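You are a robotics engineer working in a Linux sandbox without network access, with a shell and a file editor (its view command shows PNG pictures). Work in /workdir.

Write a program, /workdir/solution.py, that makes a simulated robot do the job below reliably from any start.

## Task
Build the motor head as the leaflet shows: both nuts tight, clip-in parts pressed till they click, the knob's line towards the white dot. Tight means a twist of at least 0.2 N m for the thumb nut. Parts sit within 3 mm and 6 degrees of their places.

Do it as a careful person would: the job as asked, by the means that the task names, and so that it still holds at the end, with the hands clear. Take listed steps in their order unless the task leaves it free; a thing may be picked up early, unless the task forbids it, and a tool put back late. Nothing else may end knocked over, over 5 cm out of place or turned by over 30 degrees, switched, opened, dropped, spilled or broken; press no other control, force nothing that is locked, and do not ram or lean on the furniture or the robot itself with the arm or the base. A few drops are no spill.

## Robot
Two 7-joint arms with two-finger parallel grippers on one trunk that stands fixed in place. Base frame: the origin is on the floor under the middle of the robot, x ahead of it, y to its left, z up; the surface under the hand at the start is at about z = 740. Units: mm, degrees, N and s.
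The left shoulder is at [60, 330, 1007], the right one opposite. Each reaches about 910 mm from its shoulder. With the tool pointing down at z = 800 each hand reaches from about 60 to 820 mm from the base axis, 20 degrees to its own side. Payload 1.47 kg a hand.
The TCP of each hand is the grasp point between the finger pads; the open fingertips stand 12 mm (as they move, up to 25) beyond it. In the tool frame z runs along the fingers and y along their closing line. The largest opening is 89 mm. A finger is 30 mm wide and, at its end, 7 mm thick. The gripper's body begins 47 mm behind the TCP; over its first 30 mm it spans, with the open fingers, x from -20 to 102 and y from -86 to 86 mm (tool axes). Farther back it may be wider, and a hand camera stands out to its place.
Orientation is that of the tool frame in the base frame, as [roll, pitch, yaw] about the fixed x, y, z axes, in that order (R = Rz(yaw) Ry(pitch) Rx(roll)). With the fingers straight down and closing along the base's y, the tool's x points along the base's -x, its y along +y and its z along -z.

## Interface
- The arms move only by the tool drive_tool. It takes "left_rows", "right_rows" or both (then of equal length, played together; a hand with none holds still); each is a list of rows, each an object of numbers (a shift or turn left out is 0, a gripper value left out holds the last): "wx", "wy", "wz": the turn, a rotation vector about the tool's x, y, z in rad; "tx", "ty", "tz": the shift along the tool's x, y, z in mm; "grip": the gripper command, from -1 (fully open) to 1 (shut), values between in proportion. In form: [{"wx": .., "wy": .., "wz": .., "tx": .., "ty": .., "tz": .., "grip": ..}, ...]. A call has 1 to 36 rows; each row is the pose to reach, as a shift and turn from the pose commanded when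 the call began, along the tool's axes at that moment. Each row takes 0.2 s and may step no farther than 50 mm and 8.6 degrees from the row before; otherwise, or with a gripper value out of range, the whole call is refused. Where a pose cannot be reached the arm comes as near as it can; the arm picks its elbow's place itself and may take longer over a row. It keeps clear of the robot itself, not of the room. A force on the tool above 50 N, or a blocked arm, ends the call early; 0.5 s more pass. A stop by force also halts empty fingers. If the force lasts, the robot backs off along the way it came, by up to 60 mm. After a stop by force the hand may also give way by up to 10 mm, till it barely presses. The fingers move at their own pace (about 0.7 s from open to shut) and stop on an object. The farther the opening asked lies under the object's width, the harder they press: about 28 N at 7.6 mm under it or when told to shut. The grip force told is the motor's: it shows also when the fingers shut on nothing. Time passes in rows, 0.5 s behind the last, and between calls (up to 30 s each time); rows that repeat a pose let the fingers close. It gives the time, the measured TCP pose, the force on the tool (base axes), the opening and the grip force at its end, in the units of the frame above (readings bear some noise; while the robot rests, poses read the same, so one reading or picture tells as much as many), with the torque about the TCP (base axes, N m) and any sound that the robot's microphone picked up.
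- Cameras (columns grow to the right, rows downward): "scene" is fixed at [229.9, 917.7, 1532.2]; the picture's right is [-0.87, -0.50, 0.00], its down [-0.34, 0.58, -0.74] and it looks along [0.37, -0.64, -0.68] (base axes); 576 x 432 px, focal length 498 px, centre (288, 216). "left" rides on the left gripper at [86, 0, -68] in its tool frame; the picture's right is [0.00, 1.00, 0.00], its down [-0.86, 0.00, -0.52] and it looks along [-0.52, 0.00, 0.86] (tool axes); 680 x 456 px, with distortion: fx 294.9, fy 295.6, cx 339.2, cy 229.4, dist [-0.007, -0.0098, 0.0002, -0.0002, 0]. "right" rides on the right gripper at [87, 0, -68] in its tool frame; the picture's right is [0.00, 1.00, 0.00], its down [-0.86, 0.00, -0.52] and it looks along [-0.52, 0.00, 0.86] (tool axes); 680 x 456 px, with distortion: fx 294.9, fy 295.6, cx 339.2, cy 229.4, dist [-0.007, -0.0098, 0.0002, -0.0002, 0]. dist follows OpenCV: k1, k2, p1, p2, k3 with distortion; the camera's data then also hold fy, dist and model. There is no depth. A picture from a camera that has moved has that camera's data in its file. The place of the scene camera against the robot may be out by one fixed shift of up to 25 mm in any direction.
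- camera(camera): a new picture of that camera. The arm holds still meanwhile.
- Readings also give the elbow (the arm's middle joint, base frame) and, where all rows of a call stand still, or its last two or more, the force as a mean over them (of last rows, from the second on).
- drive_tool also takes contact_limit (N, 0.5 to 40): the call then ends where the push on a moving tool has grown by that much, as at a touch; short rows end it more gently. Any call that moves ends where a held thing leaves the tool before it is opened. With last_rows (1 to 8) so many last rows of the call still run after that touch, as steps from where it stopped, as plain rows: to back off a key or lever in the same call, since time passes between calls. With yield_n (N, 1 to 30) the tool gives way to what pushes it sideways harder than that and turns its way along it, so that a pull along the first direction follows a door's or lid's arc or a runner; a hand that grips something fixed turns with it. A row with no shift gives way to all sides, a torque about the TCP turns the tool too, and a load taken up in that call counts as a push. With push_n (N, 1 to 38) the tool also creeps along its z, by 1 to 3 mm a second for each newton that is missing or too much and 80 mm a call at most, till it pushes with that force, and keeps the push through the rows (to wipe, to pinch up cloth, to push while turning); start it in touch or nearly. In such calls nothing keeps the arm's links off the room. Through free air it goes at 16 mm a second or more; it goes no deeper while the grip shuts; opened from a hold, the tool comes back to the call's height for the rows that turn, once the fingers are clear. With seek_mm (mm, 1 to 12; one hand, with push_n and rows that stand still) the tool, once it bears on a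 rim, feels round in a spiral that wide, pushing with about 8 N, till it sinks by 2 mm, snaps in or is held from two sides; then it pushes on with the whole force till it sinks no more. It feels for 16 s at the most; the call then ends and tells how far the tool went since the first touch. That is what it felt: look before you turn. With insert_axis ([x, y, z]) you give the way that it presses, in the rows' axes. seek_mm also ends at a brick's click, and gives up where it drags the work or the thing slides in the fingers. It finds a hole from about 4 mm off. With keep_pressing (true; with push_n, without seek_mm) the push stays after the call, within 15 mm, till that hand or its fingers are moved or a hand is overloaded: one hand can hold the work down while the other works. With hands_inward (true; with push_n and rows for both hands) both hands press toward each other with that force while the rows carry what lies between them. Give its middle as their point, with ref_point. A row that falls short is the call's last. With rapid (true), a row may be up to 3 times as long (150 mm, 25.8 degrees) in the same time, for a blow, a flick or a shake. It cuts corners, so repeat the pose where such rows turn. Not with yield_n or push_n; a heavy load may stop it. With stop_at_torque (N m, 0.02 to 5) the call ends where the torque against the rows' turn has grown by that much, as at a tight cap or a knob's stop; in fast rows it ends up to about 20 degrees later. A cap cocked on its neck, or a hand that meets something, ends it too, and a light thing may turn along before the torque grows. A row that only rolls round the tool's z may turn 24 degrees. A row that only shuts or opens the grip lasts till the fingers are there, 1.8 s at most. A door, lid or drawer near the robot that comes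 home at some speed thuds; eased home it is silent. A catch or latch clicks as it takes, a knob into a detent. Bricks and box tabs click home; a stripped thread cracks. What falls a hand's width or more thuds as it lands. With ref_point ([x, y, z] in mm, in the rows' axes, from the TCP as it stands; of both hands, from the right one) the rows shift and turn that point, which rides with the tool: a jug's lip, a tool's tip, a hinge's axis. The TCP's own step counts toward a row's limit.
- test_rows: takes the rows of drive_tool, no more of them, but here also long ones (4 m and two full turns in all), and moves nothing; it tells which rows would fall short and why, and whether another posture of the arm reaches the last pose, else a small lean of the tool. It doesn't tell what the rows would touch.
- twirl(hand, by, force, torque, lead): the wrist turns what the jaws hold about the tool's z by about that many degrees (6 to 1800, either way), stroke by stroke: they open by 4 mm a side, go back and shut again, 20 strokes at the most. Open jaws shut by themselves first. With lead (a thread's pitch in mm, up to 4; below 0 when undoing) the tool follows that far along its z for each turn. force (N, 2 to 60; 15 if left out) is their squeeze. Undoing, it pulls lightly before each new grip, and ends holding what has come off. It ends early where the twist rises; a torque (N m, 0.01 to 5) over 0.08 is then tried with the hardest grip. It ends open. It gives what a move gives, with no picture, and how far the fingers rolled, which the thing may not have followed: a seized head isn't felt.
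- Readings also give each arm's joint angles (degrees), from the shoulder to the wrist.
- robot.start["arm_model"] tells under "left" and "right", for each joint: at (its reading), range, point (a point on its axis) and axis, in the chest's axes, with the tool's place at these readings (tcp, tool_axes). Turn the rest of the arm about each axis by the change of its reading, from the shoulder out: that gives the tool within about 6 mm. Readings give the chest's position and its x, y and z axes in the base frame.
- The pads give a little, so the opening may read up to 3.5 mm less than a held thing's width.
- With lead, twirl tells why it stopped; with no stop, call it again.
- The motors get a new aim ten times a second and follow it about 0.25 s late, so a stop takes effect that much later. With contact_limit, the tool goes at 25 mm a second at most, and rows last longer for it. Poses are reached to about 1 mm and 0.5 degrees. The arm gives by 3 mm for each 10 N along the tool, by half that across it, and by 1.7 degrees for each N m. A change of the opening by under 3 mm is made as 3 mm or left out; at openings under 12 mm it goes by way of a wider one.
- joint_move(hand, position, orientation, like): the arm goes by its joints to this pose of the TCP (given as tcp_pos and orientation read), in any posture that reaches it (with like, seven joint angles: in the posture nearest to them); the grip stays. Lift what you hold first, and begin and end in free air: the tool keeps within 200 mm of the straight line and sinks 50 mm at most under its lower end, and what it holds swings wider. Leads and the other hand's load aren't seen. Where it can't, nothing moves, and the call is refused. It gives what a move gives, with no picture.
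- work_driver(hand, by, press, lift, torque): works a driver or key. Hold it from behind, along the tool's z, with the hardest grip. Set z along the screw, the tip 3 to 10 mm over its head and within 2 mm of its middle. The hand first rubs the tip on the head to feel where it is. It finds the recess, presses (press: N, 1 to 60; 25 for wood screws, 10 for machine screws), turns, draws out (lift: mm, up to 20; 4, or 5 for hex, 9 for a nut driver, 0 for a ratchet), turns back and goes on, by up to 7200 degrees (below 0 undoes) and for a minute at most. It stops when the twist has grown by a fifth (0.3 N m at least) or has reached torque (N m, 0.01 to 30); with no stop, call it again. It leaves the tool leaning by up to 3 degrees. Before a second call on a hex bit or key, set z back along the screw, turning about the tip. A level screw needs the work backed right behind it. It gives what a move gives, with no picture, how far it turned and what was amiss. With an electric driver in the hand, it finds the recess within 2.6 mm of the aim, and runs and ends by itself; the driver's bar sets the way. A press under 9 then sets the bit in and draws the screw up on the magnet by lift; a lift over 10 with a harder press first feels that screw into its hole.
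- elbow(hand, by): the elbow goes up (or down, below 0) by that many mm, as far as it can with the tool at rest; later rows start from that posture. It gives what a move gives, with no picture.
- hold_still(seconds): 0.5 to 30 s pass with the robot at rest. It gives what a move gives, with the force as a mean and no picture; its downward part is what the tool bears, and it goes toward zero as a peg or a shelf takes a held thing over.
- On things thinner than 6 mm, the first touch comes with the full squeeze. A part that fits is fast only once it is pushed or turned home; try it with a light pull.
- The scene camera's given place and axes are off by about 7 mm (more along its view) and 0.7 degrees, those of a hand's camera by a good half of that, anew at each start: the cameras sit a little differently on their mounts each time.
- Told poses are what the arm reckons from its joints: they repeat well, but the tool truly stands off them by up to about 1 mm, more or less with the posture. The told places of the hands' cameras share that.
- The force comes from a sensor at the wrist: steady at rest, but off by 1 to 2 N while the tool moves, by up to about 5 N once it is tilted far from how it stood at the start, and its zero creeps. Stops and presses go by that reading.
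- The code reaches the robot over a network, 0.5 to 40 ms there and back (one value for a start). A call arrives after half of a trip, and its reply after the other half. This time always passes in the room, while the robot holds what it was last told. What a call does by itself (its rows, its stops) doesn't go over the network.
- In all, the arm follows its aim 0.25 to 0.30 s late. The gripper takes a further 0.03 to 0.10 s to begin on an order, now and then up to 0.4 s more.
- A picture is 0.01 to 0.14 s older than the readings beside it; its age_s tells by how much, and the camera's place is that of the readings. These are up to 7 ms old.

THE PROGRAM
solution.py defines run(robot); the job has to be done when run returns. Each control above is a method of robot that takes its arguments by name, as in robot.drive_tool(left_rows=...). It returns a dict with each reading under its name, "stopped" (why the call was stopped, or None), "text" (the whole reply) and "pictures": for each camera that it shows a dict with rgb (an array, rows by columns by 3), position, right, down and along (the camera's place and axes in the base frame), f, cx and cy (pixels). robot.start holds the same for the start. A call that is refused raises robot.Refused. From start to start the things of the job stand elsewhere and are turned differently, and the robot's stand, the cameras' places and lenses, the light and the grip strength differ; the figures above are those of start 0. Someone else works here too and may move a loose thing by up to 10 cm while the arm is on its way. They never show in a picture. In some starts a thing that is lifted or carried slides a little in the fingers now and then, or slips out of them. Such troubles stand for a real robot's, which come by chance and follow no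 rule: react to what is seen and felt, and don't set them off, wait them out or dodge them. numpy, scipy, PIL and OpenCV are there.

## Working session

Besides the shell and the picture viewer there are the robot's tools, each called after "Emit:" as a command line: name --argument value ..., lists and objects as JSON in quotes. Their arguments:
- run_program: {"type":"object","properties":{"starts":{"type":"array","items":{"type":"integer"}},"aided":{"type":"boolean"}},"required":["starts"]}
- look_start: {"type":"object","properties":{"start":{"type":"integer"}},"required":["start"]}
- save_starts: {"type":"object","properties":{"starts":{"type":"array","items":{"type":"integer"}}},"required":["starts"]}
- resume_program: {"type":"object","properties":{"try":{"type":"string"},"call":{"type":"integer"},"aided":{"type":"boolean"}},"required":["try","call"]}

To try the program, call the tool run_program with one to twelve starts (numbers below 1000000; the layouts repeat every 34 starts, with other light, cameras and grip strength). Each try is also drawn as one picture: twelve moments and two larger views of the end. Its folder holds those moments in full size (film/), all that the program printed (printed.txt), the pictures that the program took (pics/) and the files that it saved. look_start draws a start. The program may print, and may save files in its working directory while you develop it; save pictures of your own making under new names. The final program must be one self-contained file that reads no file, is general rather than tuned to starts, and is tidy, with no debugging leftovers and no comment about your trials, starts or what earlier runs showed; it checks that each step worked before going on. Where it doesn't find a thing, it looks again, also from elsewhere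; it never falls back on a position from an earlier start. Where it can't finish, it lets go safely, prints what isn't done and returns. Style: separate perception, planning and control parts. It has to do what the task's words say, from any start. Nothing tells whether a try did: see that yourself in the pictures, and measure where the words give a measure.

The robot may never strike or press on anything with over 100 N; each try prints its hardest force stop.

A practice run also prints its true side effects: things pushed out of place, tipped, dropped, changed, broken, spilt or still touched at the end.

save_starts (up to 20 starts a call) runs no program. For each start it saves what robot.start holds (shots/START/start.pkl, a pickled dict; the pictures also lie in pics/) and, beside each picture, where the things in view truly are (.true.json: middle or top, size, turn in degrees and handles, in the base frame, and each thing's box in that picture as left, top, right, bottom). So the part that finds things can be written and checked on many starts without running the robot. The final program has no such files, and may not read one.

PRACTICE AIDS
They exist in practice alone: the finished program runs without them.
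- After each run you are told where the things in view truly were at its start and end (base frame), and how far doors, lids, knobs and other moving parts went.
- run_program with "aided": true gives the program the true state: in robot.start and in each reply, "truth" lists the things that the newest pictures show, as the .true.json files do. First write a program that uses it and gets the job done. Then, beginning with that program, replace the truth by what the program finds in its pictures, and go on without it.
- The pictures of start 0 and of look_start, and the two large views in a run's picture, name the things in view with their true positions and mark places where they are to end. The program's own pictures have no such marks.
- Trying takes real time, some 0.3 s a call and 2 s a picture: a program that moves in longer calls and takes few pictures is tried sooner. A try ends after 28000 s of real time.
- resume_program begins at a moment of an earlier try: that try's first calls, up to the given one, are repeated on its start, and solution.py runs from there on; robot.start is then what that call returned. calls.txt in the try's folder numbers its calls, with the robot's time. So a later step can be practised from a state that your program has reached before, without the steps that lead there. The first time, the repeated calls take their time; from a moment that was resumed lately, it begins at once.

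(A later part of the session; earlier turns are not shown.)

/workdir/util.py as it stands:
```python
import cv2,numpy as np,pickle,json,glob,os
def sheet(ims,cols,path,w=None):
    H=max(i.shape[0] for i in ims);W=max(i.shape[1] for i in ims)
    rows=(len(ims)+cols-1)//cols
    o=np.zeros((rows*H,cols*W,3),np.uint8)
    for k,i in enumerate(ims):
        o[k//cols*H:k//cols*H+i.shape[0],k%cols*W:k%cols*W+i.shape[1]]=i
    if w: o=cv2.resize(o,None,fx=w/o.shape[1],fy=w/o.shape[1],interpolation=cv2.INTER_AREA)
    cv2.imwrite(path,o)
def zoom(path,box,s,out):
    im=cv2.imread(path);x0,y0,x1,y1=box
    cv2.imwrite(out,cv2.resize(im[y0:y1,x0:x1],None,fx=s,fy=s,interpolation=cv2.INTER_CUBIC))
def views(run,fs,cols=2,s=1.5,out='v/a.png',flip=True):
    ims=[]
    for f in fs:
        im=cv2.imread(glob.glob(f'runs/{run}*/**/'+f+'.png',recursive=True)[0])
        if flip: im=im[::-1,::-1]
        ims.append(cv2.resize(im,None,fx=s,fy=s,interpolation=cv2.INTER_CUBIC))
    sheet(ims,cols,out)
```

```bash
cd /workdir && sed -n 420,742p src/30_perception.py
```

```text
        return self.gain * (1 + self.support)

    @property
    def credible(self):
        return self.quality > 2.5 and self.support > 0.45 or self.quality > 1.8 and self.support > 0.62

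    @property
    def sure(self):
        return self.quality > 4 and self.support > 0.65


def judge(thing, views, rare=False, freedom=PLANAR, reaches=(4, 3, 2, 1.5, 1)):
    """Fits a supposed thing to the pictures' edges and tells how well it explains them."""
    borne_out, edges = fit_edges([thing], views, freedom, reaches)[0]
    if thing.kind is KNOB and lean(thing.pose) < 30:
        face_pointer(thing, views)
    gain, pixels = (value[0] for value in colour_gain(thing.kind, thing.pose[None], views, 1500))
    return Finding(thing, gain - (0.15 * abs(gain) if rare else 0), pixels, borne_out / (edges + 6), edges)


@functools.lru_cache(maxsize=None)
def heading_marks(kind):
    """The bright parts off the axis of a large, round, black kind."""
    marks = [s for s in kind.shape.solids if s.centre[:2].any() and s.colour in (ORANGE, WHITE)]
    return Kind("marks", Shape(marks, 1.5), kind.colour)


def turned_to_marks(thing, views, margin):
    """The pose of the deck or the cover, turned about its axis if its marks show elsewhere better by a margin."""
    poses = np.array([thing.pose @ turn(Z, angle) for angle in range(360)])
    gains, pixels = colour_gain(heading_marks(thing.kind), poses, views, 300)
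    return poses[gains.argmax()] if gains.max() > gains[0] + margin * pixels.max() else thing.pose


def framed(leaflet, views):
    """The leaflet's pose, about a rough one, in which the table shows just outside its outline and not inside."""
    rim, best = LEAFLET.shape.edges[::2, :3], leaflet.pose
    steps = np.array(list(itertools.product(range(-3, 4), repeat=3)))
    for stride in (20, 10, 5, 2.5):
        poses = twisted(best, steps * (1, 1, stride / 40) @ sliding(stride), moved(best, LEAFLET.shape.centre))
        rims = [rim * (1 + s * stride / 150) @ poses[:, :3, :3].transpose(0, 2, 1) + poses[:, None, :3, 3] for s in (1, -1)]
        votes = np.zeros(len(poses))
        for view in views:
            pixels, seen = view.project(np.array(rims))
            outside, inside = (view.colours[view.cell(pixels)] == TABLE) & seen.all(0)
            votes += outside.sum(1) - inside.sum(1)
        best = poses[votes.argmax()]
    return best


def loosened(finding, views):
    """The finding, or a tilted one if that fits better: a part may lean on another, or over the table's edge."""
    kind, start = finding.thing.kind, finding.thing.pose
    if finding.support > 0.72 or kind.shape.radius > 100 or len(views) < 2:
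        return finding
    leaning = twisted(start, np.vstack([np.zeros(6), tumbling(0)[3:], -tumbling(0)[3:]]), finding.thing.centre)
    tilted = judge(Thing(kind, climb(kind, views, leaning, tumbling(3))), views, freedom=FREE)
    on_top = moved(tilted.thing.pose, kind.shape.hull)[:, 2].min() < TABLE_TOP + 4
    return tilted if on_top and tilted.support > finding.support + 0.12 and tilted.gain > finding.gain else finding


def overlap(thing, others):
    """The share of a thing's surface that lies inside other things."""
    points = moved(thing.pose, colour_samples(thing.kind)[0])
    return float(np.mean(clearance(points, others) < -2))


def examine(kind, views, spot, rare):
    """The likeliest of the usual or the rare ways in which a kind may lie near a spot."""
    poses = []
    for rest in kind.rare_rests if rare else kind.rests:
        span = 360 if abs(rest[2, 2]) < 0.99 else 360 / (kind.order or 360)
        headings = np.arange(0, span, 15 if kind.shape.radius > 100 else 30)
        starts = [shift(*spot[:2]) @ turn(Z, angle) @ kind.resting(rest) for angle in headings]
        poses.append(climb(kind, views, starts, sliding(0.22 * kind.shape.radius)))
    gains, findings = colour_gain(kind, np.array(poses).reshape(-1, 4, 4), views, 600)[0], []
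    for way in np.flatnonzero(gains >= 0.6 * gains.max(initial=1)):
        findings.append(judge(Thing(kind, poses[way]), views, rare))
        first = findings[-1].thing
        if kind in (DECK, COVER):
            findings[-1] = judge(Thing(kind, turned_to_marks(first, views, 0)), views)
        elif kind.order == 1 or lean(first.pose) > 45 and not kind.reversible:
            about = twisted(first.pose, np.r_[np.zeros(5), np.pi], first.centre)
            findings.append(judge(Thing(kind, about), views, rare))
    return findings


def search(kind, views, others, low, high, places=(), count=5):
    """Looks for a kind within a rectangle of the table and at given places; gives the best finding, if any."""
    findings = [judge(Thing(kind, place), views, freedom=0.01 * PLANAR, reaches=(1.5, 1)) for place in places
                if all(distance(other.pose, place) > 25 for other in others if other.kind is kind)]
    for rare, spot in itertools.product((False, True), likely_spots(kind, views, low, high, count)):
        if not any(f.sure and (rare or f.support > 0.8) for f in findings):
            findings += [f for f in examine(kind, views, spot, rare) if overlap(f.thing, others) < 0.2]
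    if not findings:
        return None
    best = max(findings, key=lambda f: f.quality)
    rivals = [f for f in findings if np.linalg.norm(f.thing.centre - best.thing.centre) < kind.shape.radius]
    return loosened(max(rivals, key=lambda f: f.weight), views)


def search_aloft(kind, views, others, low, high):
    """Looks for a kind that may lie anyhow on top of other things, within a rectangle; gives the best finding."""
    spacing = max(kind.shape.radius / 5, 4)
    grid = np.stack([ground_grid(low, high, spacing, z) for z in np.arange(TABLE_TOP, TABLE_TOP + 190, spacing)])
    score = ndimage.gaussian_filter(colour_votes(kind, views, grid) * (clearance(grid, others, 1) > 0), 1.2)
    turns, findings = [pose(r) @ shift(*-kind.shape.centre) for r in Rotation.create_group("I").as_matrix()], []
    for _ in range(3):
        spot = grid[np.unravel_index(score.argmax(), score.shape)]
        score *= np.linalg.norm(grid - spot, axis=-1) > kind.shape.radius
        rough = climb(kind, views, shift(*spot) @ np.array(turns), tumbling(0.25 * kind.shape.radius))
        middle = moved(rough, kind.shape.centre)
        for starts in ([rough], shift(*middle) @ np.array(turns)):
            thing = Thing(kind, climb(kind, views, starts, tumbling(0.08 * kind.shape.radius)))
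            findings.append(judge(thing, views, freedom=FREE))
    return max((f for f in findings if overlap(f.thing, others) < 0.25), key=lambda f: f.weight, default=None)


def apparent_area(thing, view):
    """About how many cells of a picture's backdrop a thing would fill if nothing hid it."""
    shape = thing.kind.shape
    area = np.prod(np.sort(shape.high - shape.low)[:2])
    return area * (view.focal[0] / COARSE / np.linalg.norm(thing.centre - view.eye)) ** 2


def outline_change(view, before, after):
    """How far the outline of a thing lies, on average, from that of another in a picture (mm)."""
    masks = []
    for thing in (before, after):
        view.stage([thing], None)
        masks.append(view.owner == id(thing))
    rim = masks[0] & ~ndimage.binary_erosion(masks[0])
    cell = COARSE * np.linalg.norm(before.centre - view.eye) / view.focal[0]
    return cell * (masks[0] ^ masks[1]).sum() / max(rim.sum(), 10)


class World:
    """What is known of the table and the things on it."""

    def __init__(self):
        self.cameras = {"left": Camera(), "right": Camera()}
        self.table, self.things, self.seats, self.lost = None, [], {}, []
        self.failures = []  # the hands and their poses that have led to setbacks in the present step

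    def of(self, kind):
        return [thing for thing in self.things if thing.kind is kind]

    def others(self, *left_out):
        return [thing for thing in self.things if thing not in left_out]

    def stage(self, views, *left_out):
        for view in views:
            view.stage(self.others(*left_out), self.table)

    def berths(self, kind, places):
        """Those of some places that take a kind: the thing that each belongs to, and the place in its frame."""
        return [(base, place) for taken, base_kind, place in places if taken is kind for base in self.of(base_kind)]

    def missing(self):
        wanted = LANDMARKS + SMALL_PARTS
        return [kind for k, kind in enumerate(wanted) if wanted[:k + 1].count(kind) > len(self.of(kind))]

    def add(self, thing, views):
        if thing.kind.reversible and lean(thing.pose) > 120:
            thing.pose = thing.pose @ thing.kind.reversal()
        found = [thing] + ([Thing(LEAFLET_FOOT, thing.pose @ FOOT_UNDER_LEAFLET)] if thing.kind is LEAFLET else [])
        self.things += found
        self.lost = self.lost if thing.kind in self.missing() else [t for t in self.lost if t.kind is not thing.kind]
        for view, new in itertools.product(views, found):
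            view.paint(new)

    def lose(self, thing):
        self.things.remove(thing)
        self.lost.append(thing)

    def find(self, kinds, views, strict=True):
        """Looks for kinds all over the table and adds those that it finds."""
        self.stage(views)
        low, high = self.table.low, np.minimum(self.table.high, (FARTHEST, np.inf))
        for kind in kinds:
            nests = [rack.pose @ place for rack, place in self.berths(kind, NESTS)]
            finding = search(kind, views, self.things, low, high, nests, 2 if kind.shape.radius > 100 else 5)
            trace("find", kind.name, finding)
            if finding and (finding.credible or not strict):
                self.add(finding.thing, views)

    def calibrate(self, views, reaches):
        self.stage(views)
        sharp = [thing for thing in self.things if thing.kind not in (LEAFLET, LEAFLET_FOOT, MOTOR)]
        fit_edges(sharp, views, PLANAR, reaches, np.diag([0.15, 0.15, 0.15, 0.008, 0.008, 0.008]))

    def survey(self, views):
        """Finds the table and all things, and how the cameras sit, from pictures of the whole table."""
        for camera in self.cameras.values():
            calibrate_by_fingers([view for view in views if view.camera is camera])
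        self.things = []
        self.stage(views)
        self.table = find_table(views)
        self.find(LANDMARKS, views, strict=False)
        self.calibrate(views, (4, 3, 2, 1.5, 1))
        leaflets, self.things = self.of(LEAFLET), []
        self.stage(views)
        for leaflet in leaflets:
            self.add(Thing(LEAFLET, framed(leaflet, views)), views)
        self.find(self.missing(), views)
        self.calibrate(views, (1.5, 1))
        self.review(views)

    def loose(self):
        """The parts that are yet to be fitted."""
        return [thing for thing in self.things if thing.kind.grips and thing not in self.seats]

    def built(self):
        """The deck and what has been fitted to it."""
        return [*self.of(DECK), *self.seats]

    def base(self):
        """The thing by which the whole of what has been built is followed, as a list of one or none."""
        return [thing for thing in self.built() if thing.kind in (DECK, COVER)][-1:]

    def place(self, thing, new_pose):
        """Notes a thing's pose. The deck, and the cover on it, take along all that has been built."""
        change = new_pose @ inverse(thing.pose)
        for other in self.built() if thing in self.built() and thing.kind in (DECK, COVER) else [thing]:
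            other.pose = change @ other.pose

    def track(self, thing, views):
        """Fits a thing to fresh pictures near its known place; False if they show that it isn't there."""
        self.stage(views, thing)
        kind = thing.kind
        usual = np.diag([3, 3, 0, 0, 0, 2 / kind.shape.radius if thing in self.loose() else 0.002])
        if kind is COVER and thing not in self.seats:
            thing.pose = turned_to_marks(thing, views, 1 / len(views))
        best = judge(Thing(kind, thing.pose), views, freedom=usual, reaches=(5, 3, 2, 1.5, 1, 1))
        if best.edges < 20:
            return True
        if best.support < 0.7:
            starts = thing.pose, climb(kind, views, [thing.pose], sliding(5))
            other = max((judge(Thing(kind, start), views, reaches=WIDE) for start in starts), key=lambda f: f.support)
            best = other if other.support > best.support + 0.08 else best
        trace("track", thing, best, views)
        if best.support + 0.05 * np.clip(best.quality, 0, 4) < (0.5 if apart(best.thing.centre, thing.centre) < 1.5 else 0.62):
            return False
        self.place(thing, best.thing.pose)
        return True

    def gone(self, view):
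        """The things in whose places a picture shows the bare table."""
        self.stage([view])
        gone = []
        for thing in self.base() + self.loose():
            core = ndimage.binary_erosion((view.owner == id(thing)) & (view.shown < TABLE), iterations=2)
            trace("gone", thing, core.sum(), view.bare[core].sum())
            if view.bare[core].sum() > max(0.35 * core.sum(), 0.08 * apparent_area(thing, view), 8):
                gone.append(thing)
        return gone

    def showing(self, thing, views):
        """The pictures that should show a good part of a thing."""
        self.stage(views, *(self.seats if thing.kind is DECK else ()))
        return [view for view in views if (view.owner == id(thing)).sum() > 0.25 * apparent_area(thing, view)]

    def review(self, views):
        """Checks all things against fresh pictures, and looks in them for those that have gone."""
        for base in self.base():
            seen, known = self.showing(base, views), base.pose
            if len(seen) > 1 and not self.track(base, seen):
                self.stage(seen, *self.built())
                starts = [shift(x, y) @ known for x, y in itertools.product(range(-80, 81, 40), repeat=2)]
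                self.place(base, climb(base.kind, seen, starts, sliding(15)))
                if not self.track(base, seen):
                    self.place(base, known)
        for thing in self.loose():
            seen = self.showing(thing, views)
            if len(seen) > 1 and not self.track(thing, seen):
                self.lose(thing)
        self.find(self.missing(), views)

    def look_about(self, kind, views, spot, reach, *left_out):
        """The best finding of a kind about a spot: on the table, in or over its seats, or on top of other things."""
        self.stage(views, *left_out)
        others, low, high = self.others(*left_out), spot[:2] - reach, spot[:2] + reach
        places = [base.pose @ shift(z=height) @ place for base, place in self.berths(kind, NESTS + STEPS)
                  for height in np.arange(0, kind.entry, 2) if apart(moved(base.pose, place[:3, 3]), spot) < 1.5 * reach]
        best = search(kind, views, others, low, high, places)
        if best is None or not best.sure or left_out and best.support < 0.8:
            aloft = search_aloft(kind, views, others, low, high)
            best = aloft if best is None or aloft and aloft.weight > 1.1 * best.weight else best
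        trace("refind", kind.name, best, views)
        return best if best and best.credible else None

    def refind(self, kind, views, spot):
        """Looks for a missing kind about a spot."""
        best = self.look_about(kind, views, spot, 170)
        if best:
            self.add(best.thing, views)

    def reconsider(self, part, views):
        """Looks afresh for a part whose pose is in doubt, and takes what is found if that explains the pictures better."""
        kind = part.kind
        best = self.look_about(kind, views, part.centre, kind.shape.radius + 20, part)
        known = judge(Thing(kind, part.pose), views, freedom=0.01 * PLANAR, reaches=(1.5, 1))
        trace("known", known.weight, known.support, best and best.weight)
        if best and best.weight > 1.08 * known.weight:
            alike = [best.thing.pose] + [best.thing.pose @ kind.reversal()] * (kind.reversible or kind.tight)
            part.pose = max(alike, key=lambda other: dot(other[:3, 2], part.pose[:3, 2] if kind.tight else Z))

    def seen_in_hand(self, part, view):
        """The part as a picture shows it between the fingers, where it can only slide and turn in the pads' plane."""
        self.stage([view], part)
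        kind, closing = part.kind, view.hand.pose[:3, 1]
        across = unit(np.cross(closing, part.centre - view.eye))
        axes = np.kron(np.eye(2), np.stack([across, closing, np.cross(across, closing)], 1))
        freedom = axes @ np.diag([2, 0.4, 2 * (kind.shape.radius > 60), 0.004, 0.05, 0.004])
        if kind.order == 1 and kind.grips[0].headings > 1:
            freedom[3:, 5] = 0.05 * part.pose[:3, 2]
        moves = (axes * (2, 0, 0, 0, 0.2, 0)).T[[0, 4]]
        slid = climb(kind, [view], twisted(part.pose, np.array([(0, 0), (0, 1), (0, -1)]) @ moves, part.centre), moves)
        kept = judge(Thing(kind, part.pose), [view], freedom=freedom)
        other = max((judge(Thing(kind, start), [view], freedom=1.5 * freedom, reaches=WIDE)
                     for start in (part.pose, slid)), key=lambda f: f.support)
        trace("hand", part, kept, other, view)
        return other if other.support > kept.support + 0.15 and other.gain > kept.gain else kept
```

```bash
cd /workdir && cat src/50_control.py; cat dev.py; cat t_hold.py; ls
```

```text
# ======================================================================================
# Control
# ======================================================================================

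class Setback(Exception):
    """A step didn't go as planned, and has to be tried anew after a fresh look about a place (else under the hand)."""

    def __init__(self, reason, place=None):
        super().__init__(reason)
        self.place = place


class Refusal(Setback):
    """The robot refused a move."""


GIVE = np.array([0.35, 0.35, 0.5])  # mm by which the arm yields to each N, sideways and upwards


class Arm:
    """One arm with its gripper and its camera, and the part that it holds."""

    def __init__(self, robot, hand, readings, world):
        self.robot, self.hand, self.readings, self.world = robot, hand, readings, world
        self.part, self.part_in_hand, self.held_width, self.asked_width = None, None, 0.0, self.width
        self.aim, self.errand, self.clicks = self.tool, self.tool, 0

    def reading(self, name):
        return np.array(self.readings[f"{self.hand}_{name}"], float)

    @property
    def tool(self):
        axes = Rotation.from_euler("xyz", self.reading("orientation"), degrees=True).as_matrix()
        return pose(axes, self.reading("tcp_pos"))

    @property
    def joints(self):
        return self.reading("joint angles")

    @property
    def force(self):
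        return self.reading("ft_force")

    @property
    def width(self):
        return float(self.reading("grip_width"))

    @property
    def opening(self):
        return int(np.clip(round(self.width), 0, 89))

    @property
    def load(self):
        """Points on the outside of the held part, in the tool frame."""
        return moved(self.part_in_hand, self.part.kind.shape.hull) if self.part else np.zeros((0, 3))

    def call(self, control, **arguments):
        try:
            reply = getattr(self.robot, control)(**arguments)
        except self.robot.Refused as refusal:
            trace("REFUSED", control, refusal)
            raise Refusal(f"{control} was refused: {refusal}") from None
        self.readings.update(reply)
        self.clicks += bool(re.search(r"heard:.*(snap|click)", reply["text"]))
        if self.part:
            self.part.pose = self.tool @ self.part_in_hand
        trace("call", self, control, arguments, reply)
        if self.part:
            self.heed_slip("left the tool" in reply["text"])
        return reply

    def heed_slip(self, told):
        """Raises a setback if the held part has gone or shifted. After a very light grip the opening doesn't tell which."""
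        part, light = self.part, self.held_width < self.asked_width + 2
        if self.width < min(self.asked_width + 1, self.held_width - 2) or told and light:
            self.part, self.aim = None, self.tool
            self.world.lose(part)
            self.grip(min(self.held_width + FINGER_GAP, OPEN))
            raise Setback(f"the {part.kind.name} slipped out of the fingers")
        if told:
            raise Setback(f"the {part.kind.name} has shifted in the fingers")

    def drive(self, rows, **options):
        return self.call("drive_tool", **{f"{self.hand}_rows": rows}, **options)

    def arrive(self, aim):
        """Notes the commanded pose, about which the measured one scatters, unless the tool stands well off it."""
        tool = self.tool
        self.aim = pose(aim[:3, :3] if angle_between(aim, tool) < 0.45 else tool[:3, :3],
                        aim[:3, 3] if distance(aim, tool) < 1.1 else tool[:3, 3])

    def follow(self, waypoints, step, **options):
        """Sends the commanded pose straight through poses, by that many mm a row; gives why it was stopped, if it was."""
        path = [self.aim]
        for goal in waypoints:
            start = path[-1]
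            count = int(np.ceil(max(distance(start, goal) / step, angle_between(start, goal) / 6, 1)))
            path += [between(start, goal, (k + 1) / count) for k in range(count)]
        path.append(path[-1])
        for first in range(0, len(path) - 1, 36):
            leg = path[first:first + 37]
            changes = [inverse(leg[0]) @ goal for goal in leg[1:]]
            rows = [dict(zip(("tx", "ty", "tz", "wx", "wy", "wz"), map(float, [*c[:3, 3], *rotation_vector(c)])))
                    for c in changes]
            stopped, self.aim = self.drive(rows, **options)["stopped"], leg[-1]
            if stopped:
                way = unit(leg[-1][:3, 3] - leg[0][:3, 3])
                self.aim = shift(*way * dot(way, self.tool[:3, 3] - self.aim[:3, 3])) @ self.aim
                return stopped
        return None

    def move(self, *waypoints, step=35.0):
        """Goes straight through poses in free air."""
        stopped = self.follow(waypoints, step)
        self.arrive(self.aim)
        if stopped:
            raise Setback(f"the {self.hand} arm was stopped: {stopped}")

    def feel(self, goal, limit, step=1.2):
        """Goes towards a pose till it is there or meets a force; tells whether it met one."""
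        touched = bool(self.follow([goal], step, contact_limit=limit))
        if not touched:
            self.arrive(goal)
            if distance(self.tool, goal) > 4 + 0.6 * limit:
                raise Setback(f"the {self.hand} arm fell short")
        return touched

    def descend(self, way, goal):
        """Goes down a way to a pose in free air, heeding any touch."""
        if self.follow([rung for rung in way if rung[2, 3] > goal[2, 3] + 20] + [goal], 5, contact_limit=6):
            raise Setback(f"the {self.hand} hand met something on its way down")
        self.arrive(goal)

    def press(self, most, done=lambda: False):
        """From a touch, bears straight down with a rising force till something is done, and eases off again.

        Under load the arm also swerves sideways, by as much as the force is; the aim is set off against that."""
        rest, touch = self.force, self.tool[:3, 3]
        for wanted in [force for force in (6, 12, 19, 26, 33, 40) if force < most] + [most]:
            force, here = self.force - rest, self.tool[:3, 3]
            swerve = (here - self.aim[:3, 3] - GIVE * force) * wanted / force[2] if force[2] > 3 else 0
            goal = (here if self.part else touch) - swerve
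            goal[2] = self.aim[2, 3] + GIVE[2] * (force[2] - wanted)
            if self.follow([pose(self.aim[:3, :3], goal)], 1.2) or done():
                break
        self.follow([pose(self.aim[:3, :3], self.tool[:3, 3])], 3)

    def wriggle(self):
        """Turns the held part a little to and fro while bearing down lightly, and eases off again."""
        twists = np.array([(0, 0, -3.5, 0, 0, np.radians(angle)) for angle in (0, 1.5, 3, 3, 0, -1.5, -3, -3, 0)])
        self.follow(twisted(self.aim, twists, self.part.centre), 1.2)
        self.follow([pose(self.aim[:3, :3], self.tool[:3, 3])], 3)

    def settle(self, goal, step=20.0):
        """Goes to a pose, and makes up for what it is still off."""
        for _ in range(3):
            if distance(self.aim, goal) < 0.2 and angle_between(self.aim, goal) < 0.1:
                return
            self.move(goal, step=step)
        if distance(self.tool, goal) > 2.5 or angle_between(self.tool, goal) > 1.5:
            raise Setback(f"the {self.hand} arm fell short")

    def grip(self, opening):
        if opening != self.asked_width:
            self.asked_width = opening
            self.drive([{"grip": float(np.clip(1 - 2 * opening / OPEN, -1, 1))}] * 2)

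    def relief(self):
        return relief_without(self.world, self.part)

    def rise(self, slowly=0):
        """Goes straight up to the height of travel, slowly for the first so many mm."""
        if slowly:
            self.move(shift(z=slowly) @ self.aim, step=6)
        rungs, _ = ladder(self.hand, self.tool, self.opening, self.load, self.relief(), self.joints)
        if distance(rungs[0], rungs[-1]) > 5:
            self.move(*rungs[1:], step=25)

    def travel(self, tool, joints=None):
        """Goes from one pose at the height of travel to another."""
        relief = self.relief()
        joints = posture_for(self.hand, tool, relief) if joints is None else joints
        stages = None if joints is None else route(self.hand, self.joints, joints, self.opening, self.load, relief)
        if stages is None:
            raise Setback(f"the {self.hand} arm has no safe way there")
        for stage, goal in zip(stages, [*forward(self.hand, stages)[0][:-1], tool]):
            self.swing(goal, stage)

    def swing(self, tool, joints, splits=3):
        """One move by the joints. It is made in halves where the wrist is about straight, or where it is refused."""
        change, bends = np.abs(joints - self.joints), (joints[5], self.joints[5])
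        if change.max() < 8 or not splits:
            self.move(tool)
            return
        if splits == 1 or change[4:].max() < 36 or min(bends) > 20 or max(bends) < -20:
            angles = roll_pitch_yaw(tool)
            try:
                stopped = self.call("joint_move", hand=self.hand, position=tool[:3, 3].tolist(),
                                    orientation=angles, like=joints.tolist())["stopped"]
            except Refusal:
                pass
            else:
                self.arrive(tool)
                if stopped:
                    raise Setback(f"the {self.hand} arm was stopped: {stopped}")
                return
        middle = (self.joints + joints) / 2
        self.swing(forward(self.hand, middle)[0], middle, splits - 1)
        self.swing(tool, joints, splits - 1)

    def hover(self, tool):
        """Goes high above a pose; gives the way down to it."""
        self.errand = tool
        rungs, joints = ladder(self.hand, tool, self.opening, self.load, self.relief())
        if joints is None:
            raise Setback(f"the {self.hand} arm can't come down there")
        self.travel(rungs[-1], joints)
        return rungs[-2::-1]

    def look(self):
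        picture = self.call("camera", camera=self.hand)["pictures"][self.hand]
        return View(picture, self.world.cameras[self.hand], Thing(hand_kind(self.opening), self.tool))

    def take(self, part, grip, tool, squeeze):
        """Shuts the fingers on a part, from about a pose that is right for it; they centre the part between them."""
        self.grip(max(grip.width - squeeze, 0))
        if not grip.width - 7 < self.width < grip.width + 2.5:
            self.let_go(grip)
            raise Setback(f"the fingers didn't close on the {part.kind.name}")
        off = (inverse(self.tool) @ tool)[:3, 3] * (1, 0, 1)
        self.part, self.part_in_hand, self.held_width = part, shift(*off) @ inverse(tool) @ part.pose, self.width

    def let_go(self, grip):
        self.part = None
        self.grip(grip.openings[1])

    def leave(self, grip):
        """Lets go of the part, and takes the hand up."""
        self.let_go(grip)
        if grip.way_out and lean(self.tool) < 165:
            self.move(self.aim @ shift(z=-grip.way_out), step=6)
        self.rise(25)

    def turn_over(self):
        """Notes that the held part's ends are the other way round."""
        self.part_in_hand = self.part_in_hand @ self.part.kind.reversal()
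        self.part.pose = self.tool @ self.part_in_hand

    def tighten(self, torque):
        """Screws down the nut that is between the fingers."""
        self.part, self.asked_width = None, OPEN / 2
        for _ in range(5):
            reply = self.call("twirl", hand=self.hand, by=1440, force=20, torque=torque, lead=1.0)
            self.aim = self.tool
            if "torque asked" in reply["text"]:
                return
        raise Setback("the nut didn't come tight")
"""dev: loads src modules + helpers"""
import os;os.environ['OMP_NUM_THREADS']='1';os.environ['OPENBLAS_NUM_THREADS']='1'
import glob,pickle,time,sys
LOG=[]
def trace(*a): LOG.append(a)
for _f in sorted(glob.glob('/workdir/src/*.py')): exec(compile(open(_f).read(),_f,'exec'))
from util import sheet
cv2.setNumThreads(1)
np.set_printoptions(precision=2,suppress=True,linewidth=170)
NAMES={'head deck':DECK,'motor gasket':GASKET,'built motor':MOTOR,'motor mount':MOUNT,'exhaust filter':FILTER,'head cover':COVER,'air filter pad':PAD,'silencer block':SILENCER,'cord post':POST,'speed board':BOARD,'round capacitor':CAPACITOR,'square relay':RELAY,'thumb nut':NUT,'red rocker':ROCKER,'pilot lens':LAMP,'speed knob':KNOB}
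def survey(start,W=None):
    mounts=(W or World()).cameras;V=[]
    for f in sorted(glob.glob(f'/workdir/runs/01[234]_start{start}/s??.pkl')):
        p=pickle.load(open(f,'rb'));V.append(View(p,mounts[p['hand']],Thing(hand_kind(round(p['width'])),pose(p['tool'][1],p['tool'][0]))))
    return V,mounts,p['truth']
def overlay(v,things,s=1.5,hand=False):
    im=cv2.resize(v.image.astype(np.uint8)[...,::-1],None,fx=s,fy=s,interpolation=cv2.INTER_CUBIC)
    for t in list(things)+([v.hand] if hand else []):
        f=find_edges(v,t,1)
        if f is None: continue
        for p in (v.project(f[0])[0]+.5)*s-.5: cv2.circle(im,(int(p[0]*8),int(p[1]*8)),5,(255,255,0),-1,cv2.LINE_AA,3)
    return im
def crop(v,t,size=300,things=None):
    uv=v.project(moved(t.pose,t.kind.shape.hull))[0];lo,hi=uv.min(0),uv.max(0);c=(lo+hi)/2;h=min((hi-lo).max()*.62+4,340)
    M=np.array([[2*h/size,0,c[0]-h],[0,2*h/size,c[1]-h]],'f');im=cv2.warpAffine(v.image.astype(np.uint8),M,(size,size),flags=cv2.INTER_CUBIC|cv2.WARP_INVERSE_MAP)[...,::-1].copy()
    for tt in things or [t]:
        f=find_edges(v,tt,1)
        if f is not None:
            for p in (v.project(f[0])[0]-c+h)*size/2/h: cv2.circle(im,(int(p[0]*8),int(p[1]*8)),6,(255,255,0),-1,cv2.LINE_AA,3)
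    return im
KINDS={k.name:k for k in list(globals().values()) if isinstance(k,Kind)}
def load(st,views=True):
    W=World();c,t,th=pickle.load(open(f'/workdir/worlds/{st}.pkl','rb'))
    for h in c: W.cameras[h].offset,W.cameras[h].pivot=c[h]
    W.table=Table(*t);W.things=[Thing(KINDS[n],p) for n,p in th]
    if not views: return W
    V,_,truth=survey(st,W);return W,V,truth
def best_views(V,p,n=3,thing=None):
    c=[v for v in V if v.project(np.array(p,float))[1] and v.owner[v.cell(v.project(np.array(p,float))[0])]!=id(v.hand)]
    return sorted(c,key=lambda v:np.linalg.norm(v.eye-p))[:n]
def restore(d):
    W=World()
    for h,c in d['cams'].items(): W.cameras[h].offset,W.cameras[h].pivot,W.cameras[h].table_tone=c
    if d['table']: W.table=Table(*d['table'])
    for n,p,s in d['things']:
        W.things.append(Thing(KINDS[n],p))
        if s is not None: W.seats[W.things[-1]]=s
    return W
def rundir(r): return sorted(glob.glob('/workdir/runs/'+r+'*'))[0]
def shot(r,n,W=None):
    d=pickle.load(open(rundir(r)+'/c%04d.pkl'%n,'rb'));W=W or restore(d['world']);p=dict(d['pic']);p['rgb']=cv2.imdecode(p['rgb'],1)
    return W,View(p,W.cameras[d['hand']],Thing(hand_kind(d['opening']),d['tool'])),d
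def step(r,n): return restore(pickle.load(open(rundir(r)+'/step%02d.pkl'%n,'rb')))
def first_views(r,W):
    return [shot(r,int(f[-8:-4]),W)[1] for f in sorted(glob.glob(rundir(r)+'/c0*.pkl'))[:13]]
import glob,re,numpy as np,collections
def holds():
  rows=[]
  for d in sorted(glob.glob('runs/03*')):
    L=open(d+'/log.txt').read().split('\n');cam=0;first=None
    for i,l in enumerate(L):
        if l.endswith(' camera'): cam=int(l.split()[0][1:])
        if l.startswith('TRANSFER'): tr=l
        m=re.match(r' hold (.*) change (\S+) s(\S+) q(\S+) dw(\S+)',l)
        if m:
            H=[re.search(r'\[(.*)\] tilt (\S+)/(\S+) yaw (\S+)/(\S+)',x) for x in L[i+1:i+3] if x.startswith(' HELD')]
            H=[(np.linalg.norm([float(v) for v in h[1].split()]),min(abs(float(h[2])-float(h[3])),abs(180-float(h[2])-float(h[3])))) for h in H]
            H=[h for h in H if h[0]<40]
            rows.append(dict(run=d[5:],cam=cam,kind=m[1],change=float(m[2]),s=float(m[3]),q=float(m[4]),off=min(H)[0] if H else np.nan,tilt=min(H)[1] if H else np.nan,w=re.search(r' w(\d+)',tr)[1]))
  return rows
if __name__=='__main__':
  rows=holds()
  for k in dict.fromkeys(r['kind'] for r in rows):
    R=[r for r in rows if r['kind']==k];good=[r for r in R if r['off']<2.3 and r['tilt']<3];bad=[r for r in R if r['off']>=2.8 or r['tilt']>=4]
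    P=lambda key:np.percentile([r[key] for r in good or R],(0,5,50,95,100)).round(2)
    print(k,len(R),len(good),'s',P('s')[:3],'change',P('change')[2:],'BAD:',['%s#%d %.0fmm %.0f° s%.2f c%.1f'%(r['run'][1:3]+r['run'][-2:],r['cam'],r['off'],r['tilt'],r['s'],r['change']) for r in bad])
base.py
build.py
cal.pkl
dev.py
devtail.py
ed.py
exp1.py
exp2.py
exp3.py
exp4.py
exph.py
fit12.pkl
kin.py
lg.sh
m.py
meas.py
mfit.py
pics
py
runs
shots
show.sh
sm.py
solution.py
src
src_ctx4
start0
sweep.py
t_fam.py
t_head.py
t_hold.py
t_kin.py
t_peck.py
t_plan.py
t_rest.py
t_show.py
t_stuck.py
t_survey.py
t_why.py
util.py
v
worlds
worlds_old
```

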